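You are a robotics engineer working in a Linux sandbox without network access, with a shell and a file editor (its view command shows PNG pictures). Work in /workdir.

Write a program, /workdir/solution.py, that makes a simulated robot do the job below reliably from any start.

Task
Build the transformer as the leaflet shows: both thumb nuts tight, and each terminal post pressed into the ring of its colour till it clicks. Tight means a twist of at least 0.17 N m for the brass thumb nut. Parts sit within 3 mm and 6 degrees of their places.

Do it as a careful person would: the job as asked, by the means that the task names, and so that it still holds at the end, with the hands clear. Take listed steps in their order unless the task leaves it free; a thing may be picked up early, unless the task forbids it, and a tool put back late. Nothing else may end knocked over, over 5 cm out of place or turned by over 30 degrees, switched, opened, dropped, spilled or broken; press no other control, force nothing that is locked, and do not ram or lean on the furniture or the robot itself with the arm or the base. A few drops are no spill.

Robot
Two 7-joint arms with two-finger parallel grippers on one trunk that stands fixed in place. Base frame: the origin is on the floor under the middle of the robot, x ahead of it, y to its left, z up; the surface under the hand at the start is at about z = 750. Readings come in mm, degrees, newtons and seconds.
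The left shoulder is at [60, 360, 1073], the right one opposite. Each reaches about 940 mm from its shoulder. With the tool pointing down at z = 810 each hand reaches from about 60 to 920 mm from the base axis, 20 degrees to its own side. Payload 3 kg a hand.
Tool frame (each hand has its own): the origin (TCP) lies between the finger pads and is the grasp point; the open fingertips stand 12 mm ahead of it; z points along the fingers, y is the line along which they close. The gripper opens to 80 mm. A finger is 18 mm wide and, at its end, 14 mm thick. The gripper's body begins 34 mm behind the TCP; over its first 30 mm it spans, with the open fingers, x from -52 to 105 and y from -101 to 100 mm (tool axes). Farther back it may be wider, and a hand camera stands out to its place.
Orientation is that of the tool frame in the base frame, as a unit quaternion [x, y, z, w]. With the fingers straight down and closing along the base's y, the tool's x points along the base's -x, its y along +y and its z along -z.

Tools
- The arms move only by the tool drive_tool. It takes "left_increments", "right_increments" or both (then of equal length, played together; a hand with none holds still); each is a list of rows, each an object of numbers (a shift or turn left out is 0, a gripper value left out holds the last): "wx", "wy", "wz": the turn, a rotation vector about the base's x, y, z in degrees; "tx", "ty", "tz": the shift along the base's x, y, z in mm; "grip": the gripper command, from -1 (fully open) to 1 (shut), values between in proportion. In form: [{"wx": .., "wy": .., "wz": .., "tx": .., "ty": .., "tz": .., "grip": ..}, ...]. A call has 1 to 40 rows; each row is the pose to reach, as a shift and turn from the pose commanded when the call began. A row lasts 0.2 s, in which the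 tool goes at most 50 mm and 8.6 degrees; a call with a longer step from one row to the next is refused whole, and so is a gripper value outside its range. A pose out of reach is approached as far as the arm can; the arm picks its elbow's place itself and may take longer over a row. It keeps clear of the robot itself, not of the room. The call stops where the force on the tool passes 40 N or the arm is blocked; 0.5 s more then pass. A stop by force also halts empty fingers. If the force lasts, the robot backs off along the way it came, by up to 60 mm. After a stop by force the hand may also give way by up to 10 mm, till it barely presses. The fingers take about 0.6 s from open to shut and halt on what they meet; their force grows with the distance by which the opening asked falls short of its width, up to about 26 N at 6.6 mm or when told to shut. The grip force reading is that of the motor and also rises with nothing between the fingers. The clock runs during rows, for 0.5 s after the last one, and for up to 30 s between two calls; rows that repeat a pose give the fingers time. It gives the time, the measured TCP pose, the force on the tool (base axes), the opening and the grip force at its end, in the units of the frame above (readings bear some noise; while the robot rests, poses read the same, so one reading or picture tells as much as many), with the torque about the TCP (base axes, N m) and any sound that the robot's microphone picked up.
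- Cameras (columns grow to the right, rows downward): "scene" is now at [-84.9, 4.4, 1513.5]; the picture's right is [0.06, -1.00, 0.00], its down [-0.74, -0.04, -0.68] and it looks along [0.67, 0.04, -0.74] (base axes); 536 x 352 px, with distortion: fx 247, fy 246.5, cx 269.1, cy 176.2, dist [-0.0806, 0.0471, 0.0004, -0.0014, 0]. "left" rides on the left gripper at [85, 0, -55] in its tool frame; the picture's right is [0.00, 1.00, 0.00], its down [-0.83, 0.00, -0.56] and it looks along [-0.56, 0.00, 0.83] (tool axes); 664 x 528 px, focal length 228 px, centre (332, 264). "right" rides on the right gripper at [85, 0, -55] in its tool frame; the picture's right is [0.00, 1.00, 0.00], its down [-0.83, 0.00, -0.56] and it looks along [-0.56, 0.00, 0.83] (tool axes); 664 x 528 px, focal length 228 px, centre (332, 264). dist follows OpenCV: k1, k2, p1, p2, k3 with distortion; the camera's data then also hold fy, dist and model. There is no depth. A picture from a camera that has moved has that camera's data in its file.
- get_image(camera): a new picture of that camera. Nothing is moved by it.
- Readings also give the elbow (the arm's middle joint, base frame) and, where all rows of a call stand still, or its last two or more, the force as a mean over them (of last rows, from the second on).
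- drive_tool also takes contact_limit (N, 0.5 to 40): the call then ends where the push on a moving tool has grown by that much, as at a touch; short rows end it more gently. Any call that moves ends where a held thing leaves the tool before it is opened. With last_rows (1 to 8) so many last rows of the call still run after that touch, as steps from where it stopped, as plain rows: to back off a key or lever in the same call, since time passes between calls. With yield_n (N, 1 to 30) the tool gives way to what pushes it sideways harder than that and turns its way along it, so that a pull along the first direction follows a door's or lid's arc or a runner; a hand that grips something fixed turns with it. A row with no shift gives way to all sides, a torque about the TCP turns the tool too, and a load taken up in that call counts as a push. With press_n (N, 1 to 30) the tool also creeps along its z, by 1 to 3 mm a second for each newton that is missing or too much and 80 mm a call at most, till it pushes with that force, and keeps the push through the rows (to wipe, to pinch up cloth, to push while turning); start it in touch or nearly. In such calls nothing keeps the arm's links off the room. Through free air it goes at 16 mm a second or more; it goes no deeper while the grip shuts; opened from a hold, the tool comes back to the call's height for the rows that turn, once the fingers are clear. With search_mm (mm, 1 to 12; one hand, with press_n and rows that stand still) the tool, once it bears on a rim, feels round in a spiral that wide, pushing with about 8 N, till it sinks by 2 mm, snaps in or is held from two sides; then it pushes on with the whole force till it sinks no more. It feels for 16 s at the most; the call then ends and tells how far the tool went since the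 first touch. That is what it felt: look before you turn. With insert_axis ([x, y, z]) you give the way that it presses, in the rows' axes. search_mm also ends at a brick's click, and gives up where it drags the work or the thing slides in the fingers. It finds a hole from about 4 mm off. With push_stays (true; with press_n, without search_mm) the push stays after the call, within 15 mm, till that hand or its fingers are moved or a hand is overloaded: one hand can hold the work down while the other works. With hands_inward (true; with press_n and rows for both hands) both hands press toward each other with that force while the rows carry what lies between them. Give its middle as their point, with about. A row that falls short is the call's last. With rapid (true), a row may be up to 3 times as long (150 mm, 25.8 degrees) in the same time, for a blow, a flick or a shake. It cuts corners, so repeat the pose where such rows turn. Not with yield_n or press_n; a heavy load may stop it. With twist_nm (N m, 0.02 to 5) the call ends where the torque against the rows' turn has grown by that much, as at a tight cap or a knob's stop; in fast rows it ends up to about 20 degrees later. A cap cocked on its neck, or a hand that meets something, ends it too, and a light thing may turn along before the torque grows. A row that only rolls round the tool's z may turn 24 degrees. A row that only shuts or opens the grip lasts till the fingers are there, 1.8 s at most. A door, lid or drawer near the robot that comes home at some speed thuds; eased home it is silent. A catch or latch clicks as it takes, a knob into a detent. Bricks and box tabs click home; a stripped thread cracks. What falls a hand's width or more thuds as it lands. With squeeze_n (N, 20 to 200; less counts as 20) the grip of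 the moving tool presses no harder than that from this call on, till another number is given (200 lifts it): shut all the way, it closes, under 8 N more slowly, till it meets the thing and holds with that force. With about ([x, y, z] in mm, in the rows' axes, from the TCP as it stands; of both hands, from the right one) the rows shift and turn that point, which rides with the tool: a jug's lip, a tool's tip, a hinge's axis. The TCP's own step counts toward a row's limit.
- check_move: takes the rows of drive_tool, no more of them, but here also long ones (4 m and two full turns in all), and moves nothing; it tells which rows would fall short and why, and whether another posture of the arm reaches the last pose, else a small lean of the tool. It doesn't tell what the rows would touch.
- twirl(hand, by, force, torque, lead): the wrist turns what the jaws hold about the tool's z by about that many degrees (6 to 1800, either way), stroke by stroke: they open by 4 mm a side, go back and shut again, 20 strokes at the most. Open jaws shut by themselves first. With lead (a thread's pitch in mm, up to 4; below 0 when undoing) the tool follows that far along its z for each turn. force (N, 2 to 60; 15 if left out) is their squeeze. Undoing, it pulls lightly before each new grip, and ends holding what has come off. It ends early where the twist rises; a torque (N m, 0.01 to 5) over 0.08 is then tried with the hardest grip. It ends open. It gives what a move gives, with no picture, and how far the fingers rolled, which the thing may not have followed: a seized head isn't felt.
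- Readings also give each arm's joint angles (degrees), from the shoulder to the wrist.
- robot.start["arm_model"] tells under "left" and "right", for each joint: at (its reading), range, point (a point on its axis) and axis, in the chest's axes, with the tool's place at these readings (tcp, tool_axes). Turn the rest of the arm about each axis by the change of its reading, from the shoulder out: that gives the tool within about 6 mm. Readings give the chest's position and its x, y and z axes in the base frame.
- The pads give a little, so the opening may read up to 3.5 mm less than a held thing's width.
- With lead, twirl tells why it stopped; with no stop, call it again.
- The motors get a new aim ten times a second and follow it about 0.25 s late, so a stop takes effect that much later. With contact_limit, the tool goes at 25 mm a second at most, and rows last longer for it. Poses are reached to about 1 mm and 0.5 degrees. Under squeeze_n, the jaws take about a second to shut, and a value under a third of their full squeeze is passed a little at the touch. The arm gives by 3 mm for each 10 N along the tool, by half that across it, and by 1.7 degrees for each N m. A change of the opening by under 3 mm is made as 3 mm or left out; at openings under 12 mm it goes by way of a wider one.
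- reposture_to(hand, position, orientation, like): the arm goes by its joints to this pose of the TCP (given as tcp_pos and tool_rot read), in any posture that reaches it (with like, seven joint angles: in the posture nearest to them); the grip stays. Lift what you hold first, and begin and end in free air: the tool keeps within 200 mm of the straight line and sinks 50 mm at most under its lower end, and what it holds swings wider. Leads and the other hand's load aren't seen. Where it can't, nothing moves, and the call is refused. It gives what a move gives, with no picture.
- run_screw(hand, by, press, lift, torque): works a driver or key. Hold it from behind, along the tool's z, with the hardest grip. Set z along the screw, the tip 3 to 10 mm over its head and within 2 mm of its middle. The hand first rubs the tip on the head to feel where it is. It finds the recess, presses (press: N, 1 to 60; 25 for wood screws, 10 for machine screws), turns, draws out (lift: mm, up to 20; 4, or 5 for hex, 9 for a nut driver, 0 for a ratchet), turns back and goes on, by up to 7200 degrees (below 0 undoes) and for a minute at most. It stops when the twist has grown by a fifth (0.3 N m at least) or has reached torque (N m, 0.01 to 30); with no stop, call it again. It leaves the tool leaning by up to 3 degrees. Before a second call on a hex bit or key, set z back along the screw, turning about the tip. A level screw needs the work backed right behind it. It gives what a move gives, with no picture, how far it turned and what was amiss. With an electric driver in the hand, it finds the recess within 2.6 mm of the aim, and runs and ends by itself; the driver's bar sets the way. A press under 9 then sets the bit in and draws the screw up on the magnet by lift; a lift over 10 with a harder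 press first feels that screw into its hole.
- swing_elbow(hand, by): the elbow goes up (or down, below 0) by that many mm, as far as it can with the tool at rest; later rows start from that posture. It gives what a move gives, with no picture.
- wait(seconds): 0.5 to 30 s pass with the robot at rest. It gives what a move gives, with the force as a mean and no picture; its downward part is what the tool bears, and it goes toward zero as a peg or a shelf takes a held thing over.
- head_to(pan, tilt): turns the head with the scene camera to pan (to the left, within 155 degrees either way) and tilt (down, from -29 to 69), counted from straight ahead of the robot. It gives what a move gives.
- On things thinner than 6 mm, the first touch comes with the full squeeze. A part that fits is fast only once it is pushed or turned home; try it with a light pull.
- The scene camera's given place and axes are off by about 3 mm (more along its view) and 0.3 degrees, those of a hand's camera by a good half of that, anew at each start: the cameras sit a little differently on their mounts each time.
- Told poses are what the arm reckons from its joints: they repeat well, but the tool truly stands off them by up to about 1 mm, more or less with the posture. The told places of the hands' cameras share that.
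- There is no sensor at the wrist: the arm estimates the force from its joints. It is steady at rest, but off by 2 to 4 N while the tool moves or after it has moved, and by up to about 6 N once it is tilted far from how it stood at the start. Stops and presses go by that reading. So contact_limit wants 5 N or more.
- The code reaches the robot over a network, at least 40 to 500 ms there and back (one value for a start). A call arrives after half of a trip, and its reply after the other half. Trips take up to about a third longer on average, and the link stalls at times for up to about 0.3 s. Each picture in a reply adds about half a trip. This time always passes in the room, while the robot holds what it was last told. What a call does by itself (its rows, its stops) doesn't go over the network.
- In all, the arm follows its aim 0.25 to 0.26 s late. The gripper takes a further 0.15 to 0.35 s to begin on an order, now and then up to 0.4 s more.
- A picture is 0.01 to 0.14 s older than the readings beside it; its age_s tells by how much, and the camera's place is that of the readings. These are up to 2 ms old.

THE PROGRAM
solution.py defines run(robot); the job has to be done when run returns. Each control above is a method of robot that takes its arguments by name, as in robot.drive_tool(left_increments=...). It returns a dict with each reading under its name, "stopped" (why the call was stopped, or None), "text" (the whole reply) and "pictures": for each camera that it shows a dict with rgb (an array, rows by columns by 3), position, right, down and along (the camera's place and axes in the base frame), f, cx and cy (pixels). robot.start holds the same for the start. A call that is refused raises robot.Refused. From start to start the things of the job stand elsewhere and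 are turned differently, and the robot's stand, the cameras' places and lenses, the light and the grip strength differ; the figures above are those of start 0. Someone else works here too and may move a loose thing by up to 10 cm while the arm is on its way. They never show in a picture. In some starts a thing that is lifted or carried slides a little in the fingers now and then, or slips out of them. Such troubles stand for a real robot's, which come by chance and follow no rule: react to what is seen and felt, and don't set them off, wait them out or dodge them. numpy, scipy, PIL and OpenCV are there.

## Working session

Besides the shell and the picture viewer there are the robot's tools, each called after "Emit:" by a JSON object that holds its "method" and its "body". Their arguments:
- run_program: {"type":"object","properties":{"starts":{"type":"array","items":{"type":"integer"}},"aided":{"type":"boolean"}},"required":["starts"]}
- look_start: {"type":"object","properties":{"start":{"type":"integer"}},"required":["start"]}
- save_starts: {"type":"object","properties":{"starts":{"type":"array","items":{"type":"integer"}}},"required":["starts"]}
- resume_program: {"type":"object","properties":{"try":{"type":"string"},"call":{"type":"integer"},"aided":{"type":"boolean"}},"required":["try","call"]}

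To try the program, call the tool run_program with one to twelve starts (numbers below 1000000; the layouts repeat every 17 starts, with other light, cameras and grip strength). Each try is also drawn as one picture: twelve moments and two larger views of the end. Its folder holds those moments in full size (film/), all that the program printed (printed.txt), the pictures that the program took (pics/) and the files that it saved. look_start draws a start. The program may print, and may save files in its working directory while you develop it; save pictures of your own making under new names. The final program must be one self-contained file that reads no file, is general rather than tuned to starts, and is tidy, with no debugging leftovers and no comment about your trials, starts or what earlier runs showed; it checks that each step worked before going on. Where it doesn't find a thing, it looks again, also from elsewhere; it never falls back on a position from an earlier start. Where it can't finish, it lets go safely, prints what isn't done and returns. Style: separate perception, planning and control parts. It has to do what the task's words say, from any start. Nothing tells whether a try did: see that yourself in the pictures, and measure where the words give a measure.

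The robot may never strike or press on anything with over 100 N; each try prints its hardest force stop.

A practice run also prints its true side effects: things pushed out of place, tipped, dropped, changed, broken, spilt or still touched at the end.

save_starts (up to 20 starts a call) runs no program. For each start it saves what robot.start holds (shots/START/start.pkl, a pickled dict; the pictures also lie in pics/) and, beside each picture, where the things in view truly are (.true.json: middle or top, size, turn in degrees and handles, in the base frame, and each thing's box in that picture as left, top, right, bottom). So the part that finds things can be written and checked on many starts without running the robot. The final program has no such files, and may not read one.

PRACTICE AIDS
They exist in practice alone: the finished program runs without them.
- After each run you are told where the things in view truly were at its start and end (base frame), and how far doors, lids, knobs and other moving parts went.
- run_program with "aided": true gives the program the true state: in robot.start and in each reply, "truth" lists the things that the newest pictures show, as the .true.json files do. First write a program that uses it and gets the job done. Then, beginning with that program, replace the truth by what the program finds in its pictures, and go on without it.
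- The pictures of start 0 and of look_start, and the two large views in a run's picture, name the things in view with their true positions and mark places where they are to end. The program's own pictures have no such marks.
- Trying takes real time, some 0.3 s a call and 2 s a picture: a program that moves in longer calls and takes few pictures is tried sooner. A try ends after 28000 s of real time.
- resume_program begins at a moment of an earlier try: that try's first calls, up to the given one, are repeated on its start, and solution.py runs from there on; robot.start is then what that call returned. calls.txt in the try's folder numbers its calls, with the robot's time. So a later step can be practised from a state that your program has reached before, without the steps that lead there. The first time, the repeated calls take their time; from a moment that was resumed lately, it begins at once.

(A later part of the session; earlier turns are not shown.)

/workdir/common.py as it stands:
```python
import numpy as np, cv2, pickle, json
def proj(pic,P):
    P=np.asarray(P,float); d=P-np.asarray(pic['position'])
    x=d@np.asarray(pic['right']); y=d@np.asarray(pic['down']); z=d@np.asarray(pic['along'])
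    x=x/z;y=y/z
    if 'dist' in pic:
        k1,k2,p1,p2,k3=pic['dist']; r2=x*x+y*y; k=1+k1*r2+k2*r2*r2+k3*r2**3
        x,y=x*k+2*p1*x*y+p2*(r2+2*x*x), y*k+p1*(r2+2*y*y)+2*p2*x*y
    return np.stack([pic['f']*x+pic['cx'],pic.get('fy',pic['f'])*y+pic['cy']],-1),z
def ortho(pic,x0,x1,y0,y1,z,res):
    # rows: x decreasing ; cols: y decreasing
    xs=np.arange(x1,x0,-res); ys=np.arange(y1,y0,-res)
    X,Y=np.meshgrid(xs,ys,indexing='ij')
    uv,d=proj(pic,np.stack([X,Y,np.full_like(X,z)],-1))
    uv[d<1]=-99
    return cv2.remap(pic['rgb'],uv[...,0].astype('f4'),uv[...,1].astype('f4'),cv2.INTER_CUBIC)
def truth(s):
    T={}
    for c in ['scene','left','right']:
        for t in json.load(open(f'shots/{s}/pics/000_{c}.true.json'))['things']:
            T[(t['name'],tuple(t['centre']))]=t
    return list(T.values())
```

View /workdir/v.png

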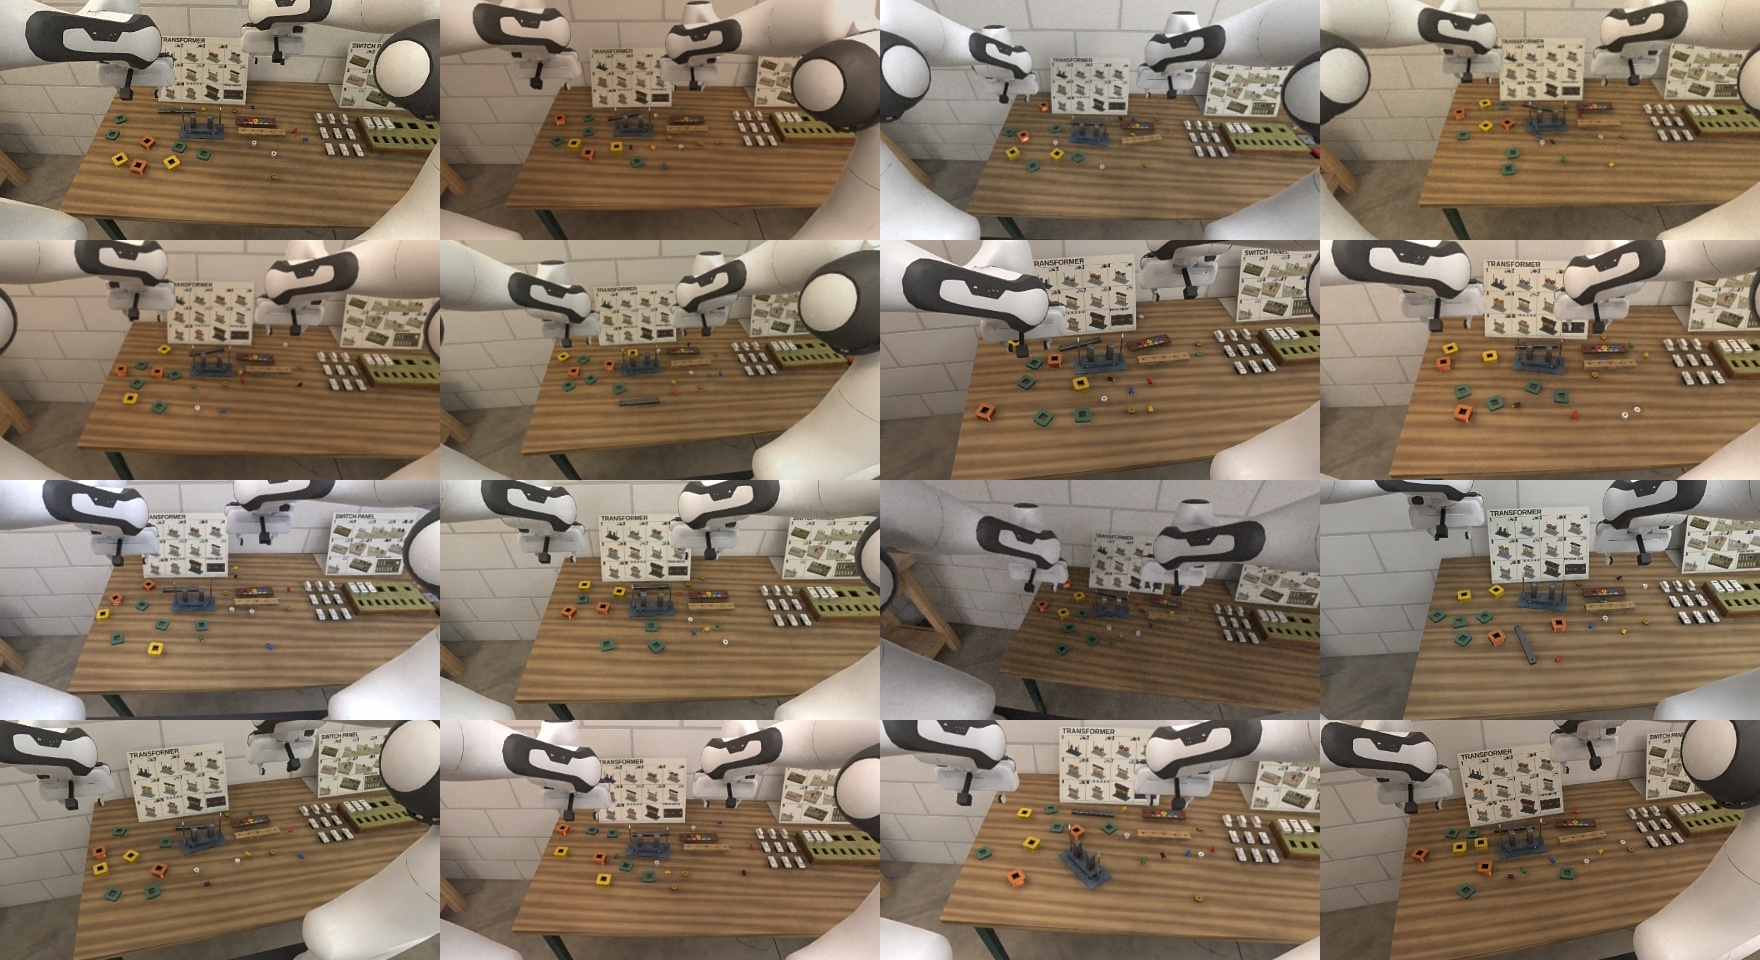

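View /workdir/v2.png

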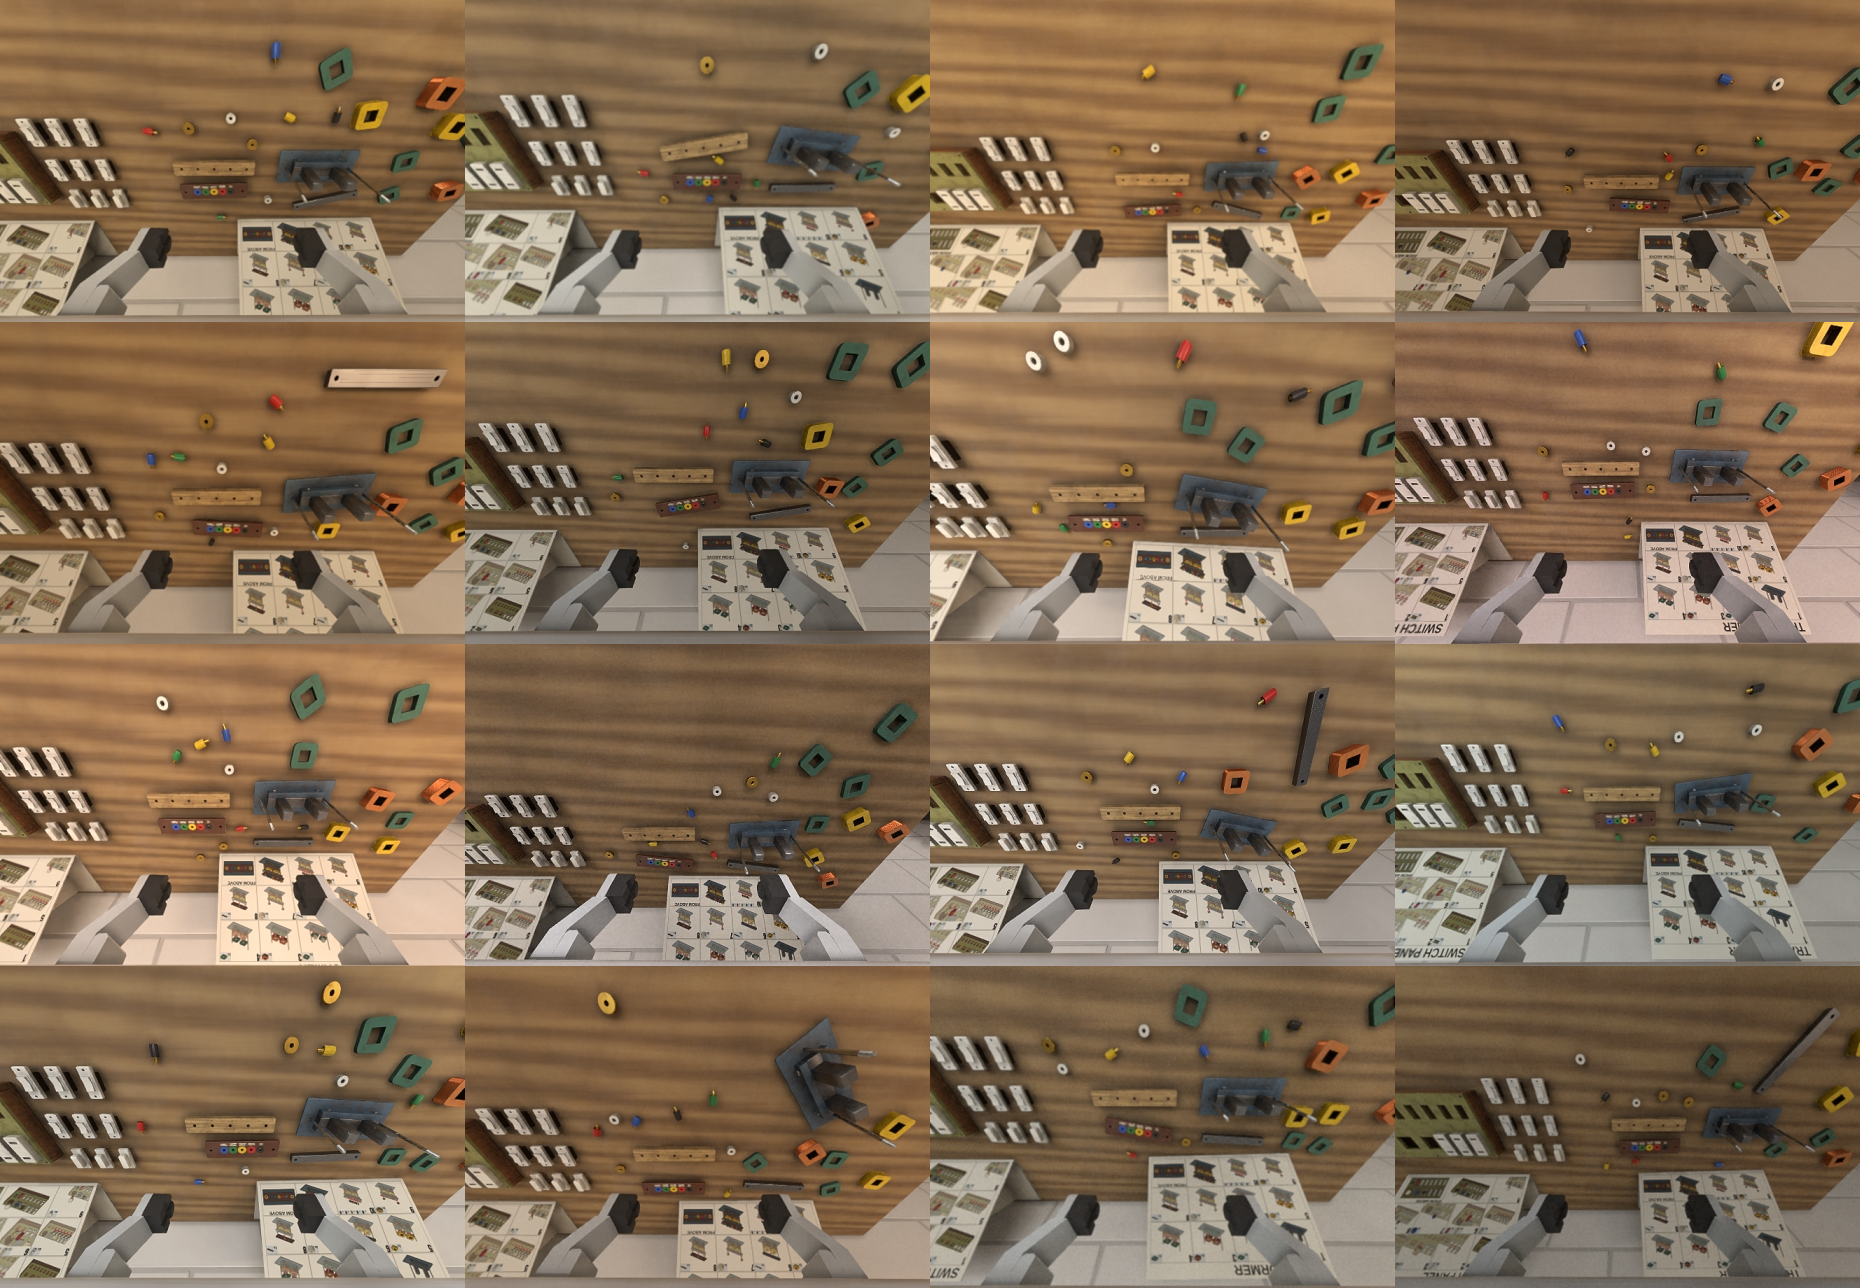

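```bash
cd /workdir; cat > devlib.py <<'E'
import numpy as np, cv2, pickle
from scipy.spatial.transform import Rotation as Rot
def RD(yaw=0,pitch=0,roll=0):
    # tool down, closing along y; pitch>0 tips the fingers forward
    return Rot.from_euler('z',yaw,degrees=True)*Rot.from_euler('y',-pitch,degrees=True)*Rot.from_euler('x',roll,degrees=True)*Rot.from_quat([0,1,0,0])
class Dev:
    def __init__(s,robot):
        s.r=robot; s.last=robot.start; s.shots=[]
        s.p={h:np.array(robot.start[h+'_tcp_pos']) for h in('left','right')}
        s.R={h:Rot.from_quat(robot.start[h+'_tool_rot']) for h in('left','right')}
    def go(s,h,p,R=None,grip=None,step=45,ang=8,hold=0,**kw):
        p=np.array(p,float); R=s.R[h] if R is None else R
        d=p-s.p[h]; w=(R*s.R[h].inv()).as_rotvec(degrees=True)
        n=int(max(1,np.ceil(np.linalg.norm(d)/step),np.ceil(np.linalg.norm(w)/ang)))
        rows=[]
        for i in list(range(1,n+1))+[n]*hold:
            f=i/n; r=dict(zip(('tx','ty','tz','wx','wy','wz'),map(float,np.r_[d*f,w*f])))
            if grip is not None: r['grip']=grip
            rows.append(r)
        o=s.r.drive_tool(**{h+'_increments':rows},**kw); s.last=o
        if o['stopped'] or kw.get('press_n'):
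            s.p[h]=np.array(o[h+'_tcp_pos']); s.R[h]=Rot.from_quat(o[h+'_tool_rot'])
        else: s.p[h]=p; s.R[h]=R
        print('go',h,p.round(1),'->',o[h+'_tcp_pos'],o[h+'_tool_rot'],'F',o[h+'_contact_force'],'open',o[h+'_opening'],o[h+'_finger_force'],o['stopped'],'t',o['time'],list(o['pictures']))
        return o
    def shot(s,c):
        o=s.r.get_image(camera=c); s.shots.append((c,{k:v for k,v in o.items()})); return o
    def save(s,n='shots.pkl'):
        pickle.dump(s.shots,open(n,'wb'))
E
cat devlib.py - > solution.py <<'E'
def run(robot):
    d=Dev(robot)
    o=d.go('left',[500,350,1090]); print(o['text']); print(o.keys())
    # leaflet
    d.go('right',[700,-50,1050],RD(0,25)); o=d.shot('right'); print(o['text'])
    d.go('right',[760,0,1010],RD(0,35)); d.shot('right')
    d.go('right',[760,70,1010],RD(0,35)); d.shot('right')
    d.go('right',[760,140,1010],RD(0,35)); d.shot('right')
    d.go('right',[790,140,950],RD(0,35)); d.shot('right')
    d.go('right',[790,70,950],RD(0,35)); d.shot('right')
    d.go('right',[790,0,950],RD(0,35)); d.shot('right')
    d.go('right',[650,0,1050],RD(0,0));
    d.go('right',[650,70,930],RD(0,0)); d.shot('right')
    d.go('right',[560,70,930],RD(0,30)); d.shot('right')
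    d.go('right',[560,70,830],RD(0,35)); d.shot('right')
    d.go('right',[560,70,950],RD(0,0));
    d.go('right',[700,-162,950],RD(0,0));
    d.go('right',[700,-162,800],RD(0,0)); d.shot('right')
    d.go('right',[640,-162,800],RD(0,25)); d.shot('right')
    d.go('right',[620,-300,800],RD(0,0)); d.shot('right')
    d.go('right',[585,-148,800],RD(0,0)); d.shot('right')
    d.go('right',[425,-211,800],RD(0,0)); d.shot('right')
    d.go('right',[400,-211,790],RD(0,30)); d.shot('right')
    d.go('left',[465,172,820],RD(0,0)); d.shot('left')
    d.go('left',[440,293,820],RD(0,0)); d.shot('left')
    d.go('left',[440,293,950],RD(0,0))
    d.go('left',[740,220,950],RD(0,0))
    d.go('left',[740,260,830],RD(0,0)); d.shot('left')
    d.save()
E
```

```text
(no output)
```

Emit:
{"method": "run_program", "body": {"starts": [0], "aided": true}}

```text
start 0: the program ran to its end; ended at 48 s after 44 calls; force stops 0; side effects: none; picture: runs/003_start0/film.png
truly, at the start (base frame, mm): transformer core middle [648.0, 70.0, 820.0], turned -90.0 degrees; green spacer middle [519.0, 54.0, 755.0], turned 163.0 degrees; green spacer middle [604.0, 451.0, 755.0], turned 80.0 degrees; bare copper coil middle [440.0, 293.0, 762.0], turned -12.0 degrees; bare copper coil middle [561.0, 286.0, 762.0], turned -32.0 degrees; green spacer middle [703.0, 446.0, 755.0], turned 32.0 degrees; green spacer middle [552.0, 155.0, 755.0], turned 72.0 degrees; taped coil middle [468.0, 374.0, 760.0], turned -138.0 degrees; taped coil middle [465.0, 172.0, 760.0], turned -140.0 degrees; core yoke middle [765.0, 194.0, 758.0], turned 93.0 degrees; porcelain sleeve middle [585.0, -148.0, 757.0], turned 4.0 degrees; porcelain sleeve middle [531.0, -223.0, 757.0], turned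 -112.0 degrees; terminal board middle [708.0, -162.0, 766.0], turned -91.0 degrees; brass thumb nut middle [425.0, -211.0, 757.0], turned -24.0 degrees; brass thumb nut middle [782.0, -71.0, 757.0], turned -67.0 degrees; green terminal post middle [737.0, 36.0, 757.0], turned -92.0 degrees
truly, at the end (base frame, mm): transformer core middle [648.0, 70.0, 820.0], turned -90.0 degrees; green spacer middle [519.0, 54.0, 755.0], turned 163.0 degrees; green spacer middle [604.0, 451.0, 755.0], turned 80.0 degrees; bare copper coil middle [440.0, 293.0, 762.0], turned -12.0 degrees; bare copper coil middle [561.0, 286.0, 762.0], turned -32.0 degrees; green spacer middle [703.0, 446.0, 755.0], turned 32.0 degrees; green spacer middle [552.0, 155.0, 755.0], turned 72.0 degrees; taped coil middle [468.0, 374.0, 760.0], turned -138.0 degrees; taped coil middle [465.0, 172.0, 760.0], turned -140.0 degrees; core yoke middle [765.0, 194.0, 758.0], turned 93.0 degrees; porcelain sleeve middle [585.0, -148.0, 757.0], turned 4.0 degrees; porcelain sleeve middle [531.0, -223.0, 757.0], turned -112.0 degrees; terminal board middle [708.0, -162.0, 766.0], turned -91.0 degrees; brass thumb nut middle [425.0, -211.0, 757.0], turned -24.0 degrees; brass thumb nut middle [782.0, -71.0, 757.0], turned -67.0 degrees; green terminal post middle [737.0, 36.0, 757.0], turned -92.0 degrees
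140.0, 951.8] [-0.001, 0.954, 0.0, 0.301] F [1.4, 0.2, 1.7] open 80.1 0.1 None t 9.2 []
go right [790.  70. 950.] -> [789.1, 70.0, 950.3] [-0.002, 0.953, 0.0, 0.302] F [1.3, 0.3, -0.1] open 80.1 0.0 None t 10.5 []
go right [790.   0. 950.] -> [789.5, -0.5, 950.5] [-0.002, 0.953, 0.001, 0.302] F [1.8, -0.5, 2.2] open 80.1 0.1 None t 11.9 []
go right [ 650.    0. 1050.] -> [649.4, -0.2, 1050.6] [-0.003, 1.0, 0.002, 0.003] F [1.2, 1.2, 0.5] open 80.1 0.0 None t 14.1 []
go right [650.  70. 930.] -> [649.7, 69.6, 930.4] [-0.001, 1.0, 0.0, 0.0] F [1.1, -0.4, 1.3] open 80.1 0.0 None t 15.6 []
go right [560.  70. 930.] -> [561.0, 69.1, 930.2] [0.001, 0.966, 0.0, 0.26] F [1.5, -0.8, -0.5] open 80.1 0.1 None t 18.1 []
go right [560.  70. 830.] -> [559.9, 69.0, 829.8] [-0.003, 0.954, -0.002, 0.3] F [1.2, -1.3, 0.7] open 80.1 0.1 None t 20.4 []
go right [560.  70. 950.] -> [559.2, 69.6, 950.0] [-0.001, 1.0, 0.002, 0.001] F [0.5, 1.1, -0.1] open 80.1 0.0 None t 22.4 []
go right [ 700. -162.  950.] -> [699.6, -162.6, 950.4] [-0.001, 1.0, 0.002, 0.001] F [0.6, 0.8, 0.8] open 80.1 0.0 None t 24.5 []
go right [ 700. -162.  800.] -> [700.1, -163.2, 800.9] [0.0, 1.0, 0.0, 0.0] F [0.5, 0.6, 1.1] open 80.1 0.1 None t 26.0 []
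go right [ 640. -162.  800.] -> [640.0, -163.1, 800.1] [0.002, 0.976, 0.001, 0.216] F [1.7, -0.1, 0.1] open 80.1 0.1 None t 27.8 []
go right [ 620. -300.  800.] -> [619.5, -300.2, 800.3] [0.0, 1.0, 0.004, -0.001] F [1.3, 1.0, 1.0] open 80.1 0.1 None t 29.6 []
go right [ 585. -148.  800.] -> [585.0, -149.3, 800.1] [0.002, 1.0, 0.0, -0.001] F [2.4, -0.7, 0.2] open 80.1 0.0 None t 31.4 []
go right [ 425. -211.  800.] -> [425.2, -211.4, 800.0] [0.001, 1.0, 0.0, -0.001] F [1.3, 0.1, 0.1] open 80.1 0.0 None t 33.9 []
go right [ 400. -211.  790.] -> [400.6, -211.4, 789.3] [0.001, 0.965, 0.001, 0.26] F [2.2, -1.1, 0.6] open 80.1 0.0 None t 37.9 []
go left [465. 172. 820.] -> [465.2, 171.4, 820.3] [-0.001, 1.0, 0.0, -0.001] F [-2.6, -0.8, -0.2] open 80.1 0.1 None t 41.2 []
go left [440. 293. 820.] -> [439.7, 292.7, 819.6] [0.0, 1.0, -0.002, 0.0] F [0.2, -1.3, 1.5] open 80.1 0.1 None t 42.8 []
go left [440. 293. 950.] -> [440.1, 293.0, 950.6] [-0.001, 1.0, 0.0, 0.001] F [0.5, -0.7, -1.0] open 80.1 0.0 None t 44.4 []
go left [740. 220. 950.] -> [740.3, 220.1, 950.0] [-0.001, 1.0, 0.001, -0.003] F [0.2, -0.6, 1.1] open 80.1 0.1 None t 46.5 []
go left [740. 260. 830.] -> [740.3, 260.0, 830.0] [-0.001, 1.0, 0.0, -0.001] F [-0.9, -0.1, -0.3] open 80.1 0.1 None t 48.0 []
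```

```bash
cd /workdir; ls runs/003_start0 runs/003_start0/pics; head -c 3000 runs/003_start0/printed.txt; head -5 runs/003_start0/calls.txt; python3 -c "
from common import *
S=pickle.load(open('runs/003_start0/shots.pkl','rb'))
for i,(c,o) in enumerate(S):
    cv2.imwrite(f'pics/a{i}.png',o['pictures'][c]['rgb'][:,:,::-1])
cv2.imwrite('v.png',np.vstack([np.hstack([S[i+j][1]['pictures'][S[i+j][0]]['rgb'][::-1,::-1,::-1] for j in range(3)]) for i in (1,4)]))
print(S[0][1].keys())
"
```

```text
runs/003_start0:
calls.txt
film
film.png
pics
printed.txt
shots.pkl
solution.py

runs/003_start0/pics:
000_left.json
000_left.png
000_right.json
000_right.png
000_scene.json
000_scene.png
003_right.json
003_right.png
005_right.json
005_right.png
008_right.json
008_right.png
010_right.json
010_right.png
012_right.json
012_right.png
015_right.json
015_right.png
017_right.json
017_right.png
021_right.json
021_right.png
023_right.json
023_right.png
025_right.json
025_right.png
031_right.json
031_right.png
033_right.json
033_right.png
035_right.json
035_right.png
038_right.json
038_right.png
040_right.json
040_right.png
043_right.json
043_right.png
045_left.json
045_left.png
047_left.json
047_left.png
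052_left.json
052_left.png
go left [ 500.  350. 1090.] -> [500.0, 348.9, 1091.2] [-0.001, 1.0, 0.0, -0.001] F [-0.2, -0.8, -0.6] open 80.1 0.1 None t 2.0 []
time: 2.0
left_tcp_pos: [500.0, 348.9, 1091.2]
left_tool_rot: [-0.001, 1.0, 0.0, -0.001]
left_contact_force: [-0.2, -0.8, -0.6]
left_moment: [0.12, -0.09, -0.06]
left_opening: 80.1
left_finger_force: 0.1
left_joint angles: [2.5, -19.5, -1.0, 136.3, -0.4, 63.2, 1.8]
left_elbow: [32.9, 363.0, 1398.1]
right_tcp_pos: [664.0, -162.9, 1088.8]
right_tool_rot: [0.0, 1.0, 0.0, 0.0]
right_contact_force: [0.6, 1.1, 0.7]
right_moment: [-0.09, 0.01, -0.15]
right_opening: 80.1
right_finger_force: 0.0
right_joint angles: [14.4, 14.6, 4.1, 96.6, -1.1, 68.8, 18.7]
right_elbow: [213.0, -315.2, 1358.2]
left joints allow a turn about the tool's z of: [220.0, -120.0]
chest position: [-0.0, 0.2, 1073.0]
chest axes: [[1.0, 0.0, 0.0], [0.0, 1.0, 0.0], [0.0, 0.0, 1.0]]
head pan, tilt: [3.2, 47.5]
dict_keys(['stopped', 'text', 'time', 'left_tcp_pos', 'left_tool_rot', 'left_contact_force', 'left_moment', 'left_opening', 'left_finger_force', 'left_joint angles', 'left_elbow', 'right_tcp_pos', 'right_tool_rot', 'right_contact_force', 'right_moment', 'right_opening', 'right_finger_force', 'right_joint angles', 'right_elbow', "left joints allow a turn about the tool's z of", 'chest position', 'chest axes', 'head pan, tilt', 'truth', 'pictures'])
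go right [ 700.  -50. 1050.] -> [700.1, -51.3, 1050.5] [0.002, 0.976, 0.0, 0.217] F [1.2, -0.8, 1.1] open 80.1 0.1 None t 3.5 []
taken
go right [ 760.    0. 1010.] -> [760.0, -0.4, 1010.4] [-0.002, 0.954, 0.0, 0.3] F [1.9, 0.0, 0.5] open 80.1 0.0 None t 5.0 []
go right [ 760.   70. 1010.] -> [760.7, 69.2, 1009.4] [0.0, 0.954, -0.001, 0.3] F [2.2, -1.4, -0.3] open 80.1 0.1 None t 6.4 []
go right [ 760.  140. 1010.] -> [759.6, 139.4, 1010.1] [0.0, 0.954, -0.001, 0.3] F [1.5, -0.7, -0.4] open 80.1 0.0 None t 7.8 []
go right [790. 140. 950.] -> [789.3, 140.0, 951.8] [-0.001, 0.954, 0.0, 0.301] F [1.4, 0.2, 1.7] open 80.1 0.1 None t 9.2 []
go right [790.  70. 950.] -> [789.1, 70.0, 950.3] [-0.002, 0.953, 0.0, 0.302] F [1.3, 0.3, -0.1] open 80.1 0.0 None t 10.5 []
go right [790.   0. 950.] -> [789.5, -0.5, 950.5] [-0.002, 0.953, 0.001, 0.302] F [1.8, -0.5, 2.2] open 80.1 0.1 None t 11.9 []
go right [ 650.    0. 1050.] -> [649.4, -0.2, 1050.6] [-0.003, 1.0, 0.002, 0.003] F [1.2, 1.2, 0.5] open 80.1 0.0 None t 14.1 []
go right [650.  70. 930.] -> [649.7, 69.6, 930.4] [-0.001, 1.0, 0.0, 0.0] F [1.1, -0.4, 1.3] open 80.1 0.0 None t 15.6 []
go right [560.  70. 930.] -> [561.0, 69.1, 930.2] [0.001, 0.966, 0.0, 0.26] F [1.5, -0.8, -0.5] open 80.1 0.1 None t 18.1 []
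go right [560.  70. 830.] -> [559.9, 69.0, 829.8] [-0.003, 0.954, -0.002, 0.3] F [1.2, -1.3, 0.7] open 80.1 0.1 None t 20.4 []
go right [560.  70. 950.] -> [559.2, 69.6, 950.0] [-0.001, 1.0, 0.002, 0.001] F [0.5, 1.1, -0.1] open 80.1 0.0 None t 22.4 []
go right [ 700. -162.  950.] -> [699.6, -162.6, 950.4] [-0.001, 1.0, 0.002, 0.001] F [0.6, 0.8, 0.8] open 80.1 2.0 s drive_tool
2 3.5 s drive_tool
3 3.7 s get_image
4 5.0 s drive_tool
5 5.2 s get_image
dict_keys(['stopped', 'text', 'taken', 'truth', 'pictures'])
```

View /workdir/v.png

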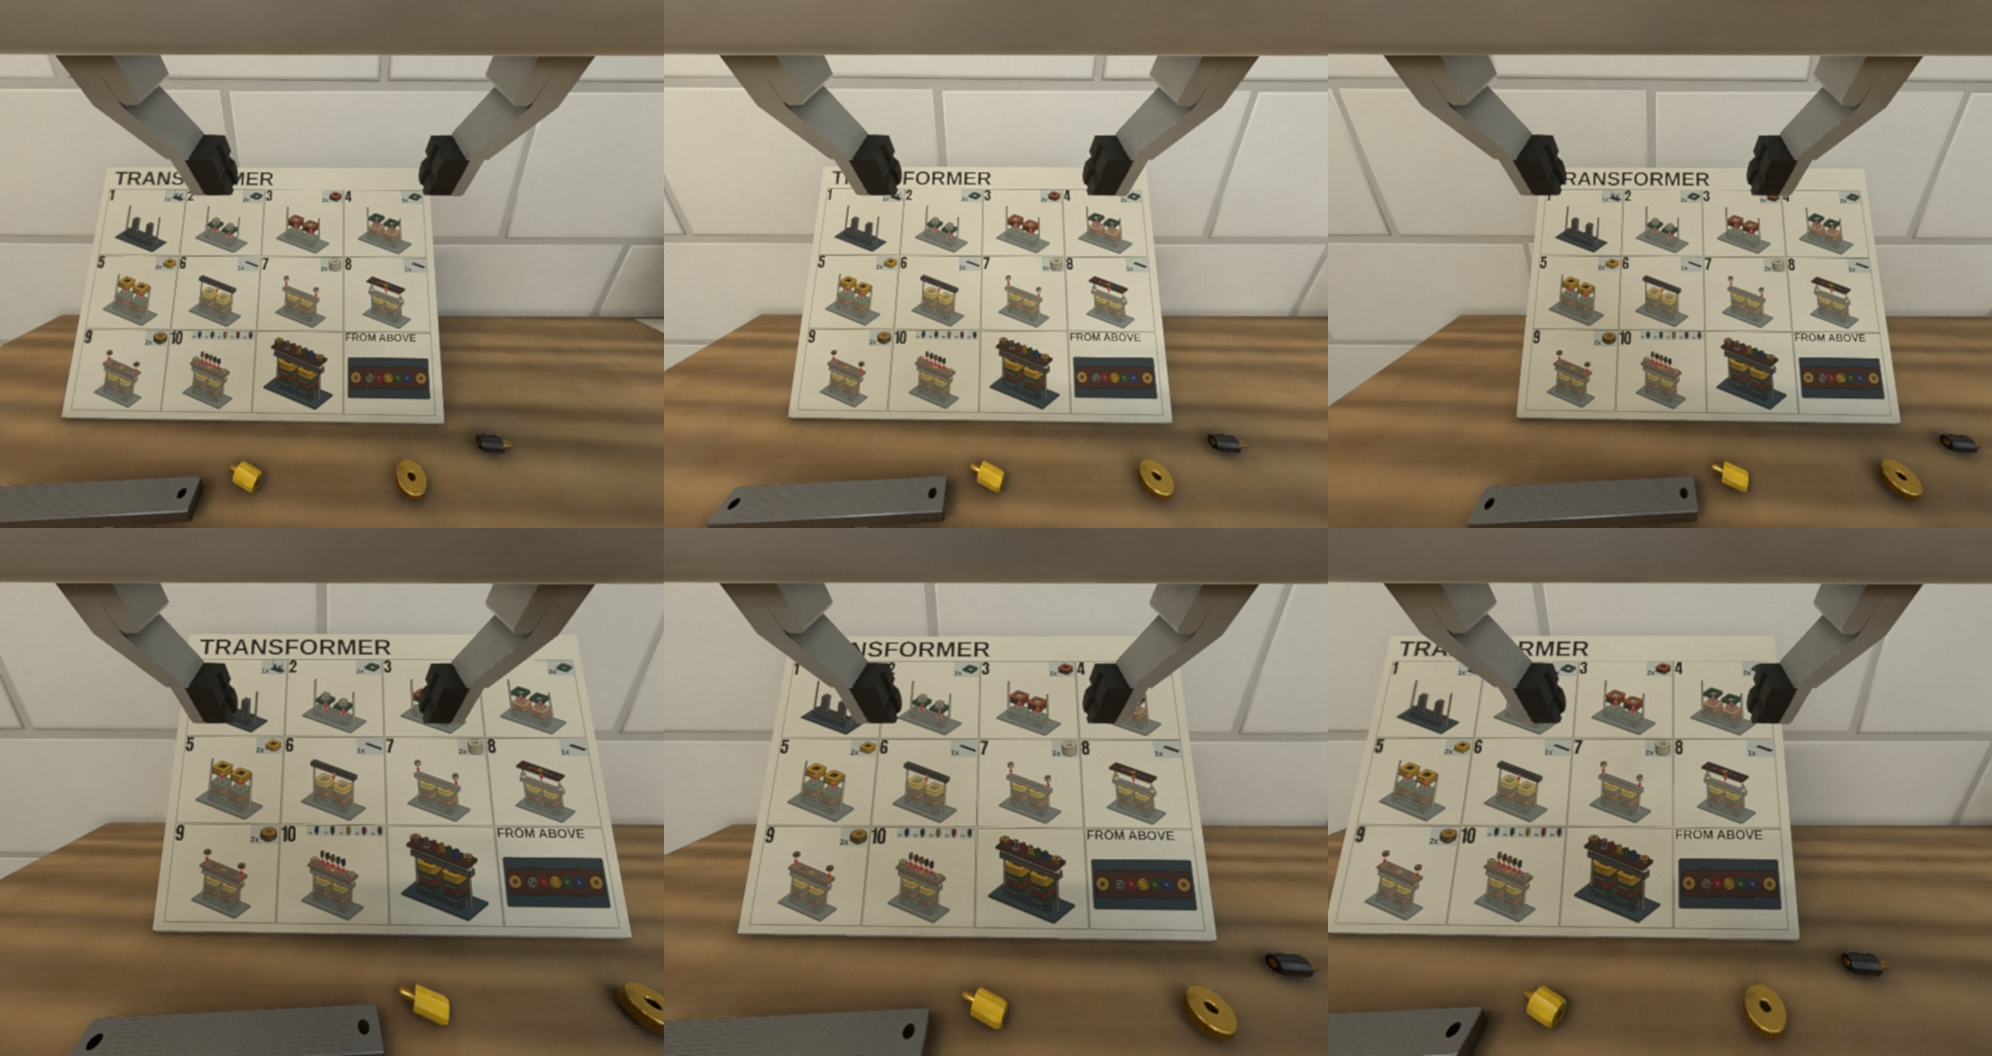

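```bash
cd /workdir; python3 -c "
from common import *
S=pickle.load(open('runs/003_start0/shots.pkl','rb'))
g=lambda i:S[i][1]['pictures'][S[i][0]]['rgb'][::-1,::-1,::-1]
cv2.imwrite('v.png',cv2.resize(g(5)[100:420,70:560],None,fx=4,fy=4,interpolation=cv2.INTER_CUBIC))
cv2.imwrite('v2.png',np.vstack([np.hstack([g(i+j) for j in range(3)]) for i in (7,10)]))
cv2.imwrite('v3.png',np.vstack([np.hstack([g(i+j) for j in range(3)]) for i in (13,16)]))
print(S[0][1]['taken'])
"
```

```text
(no output)
```

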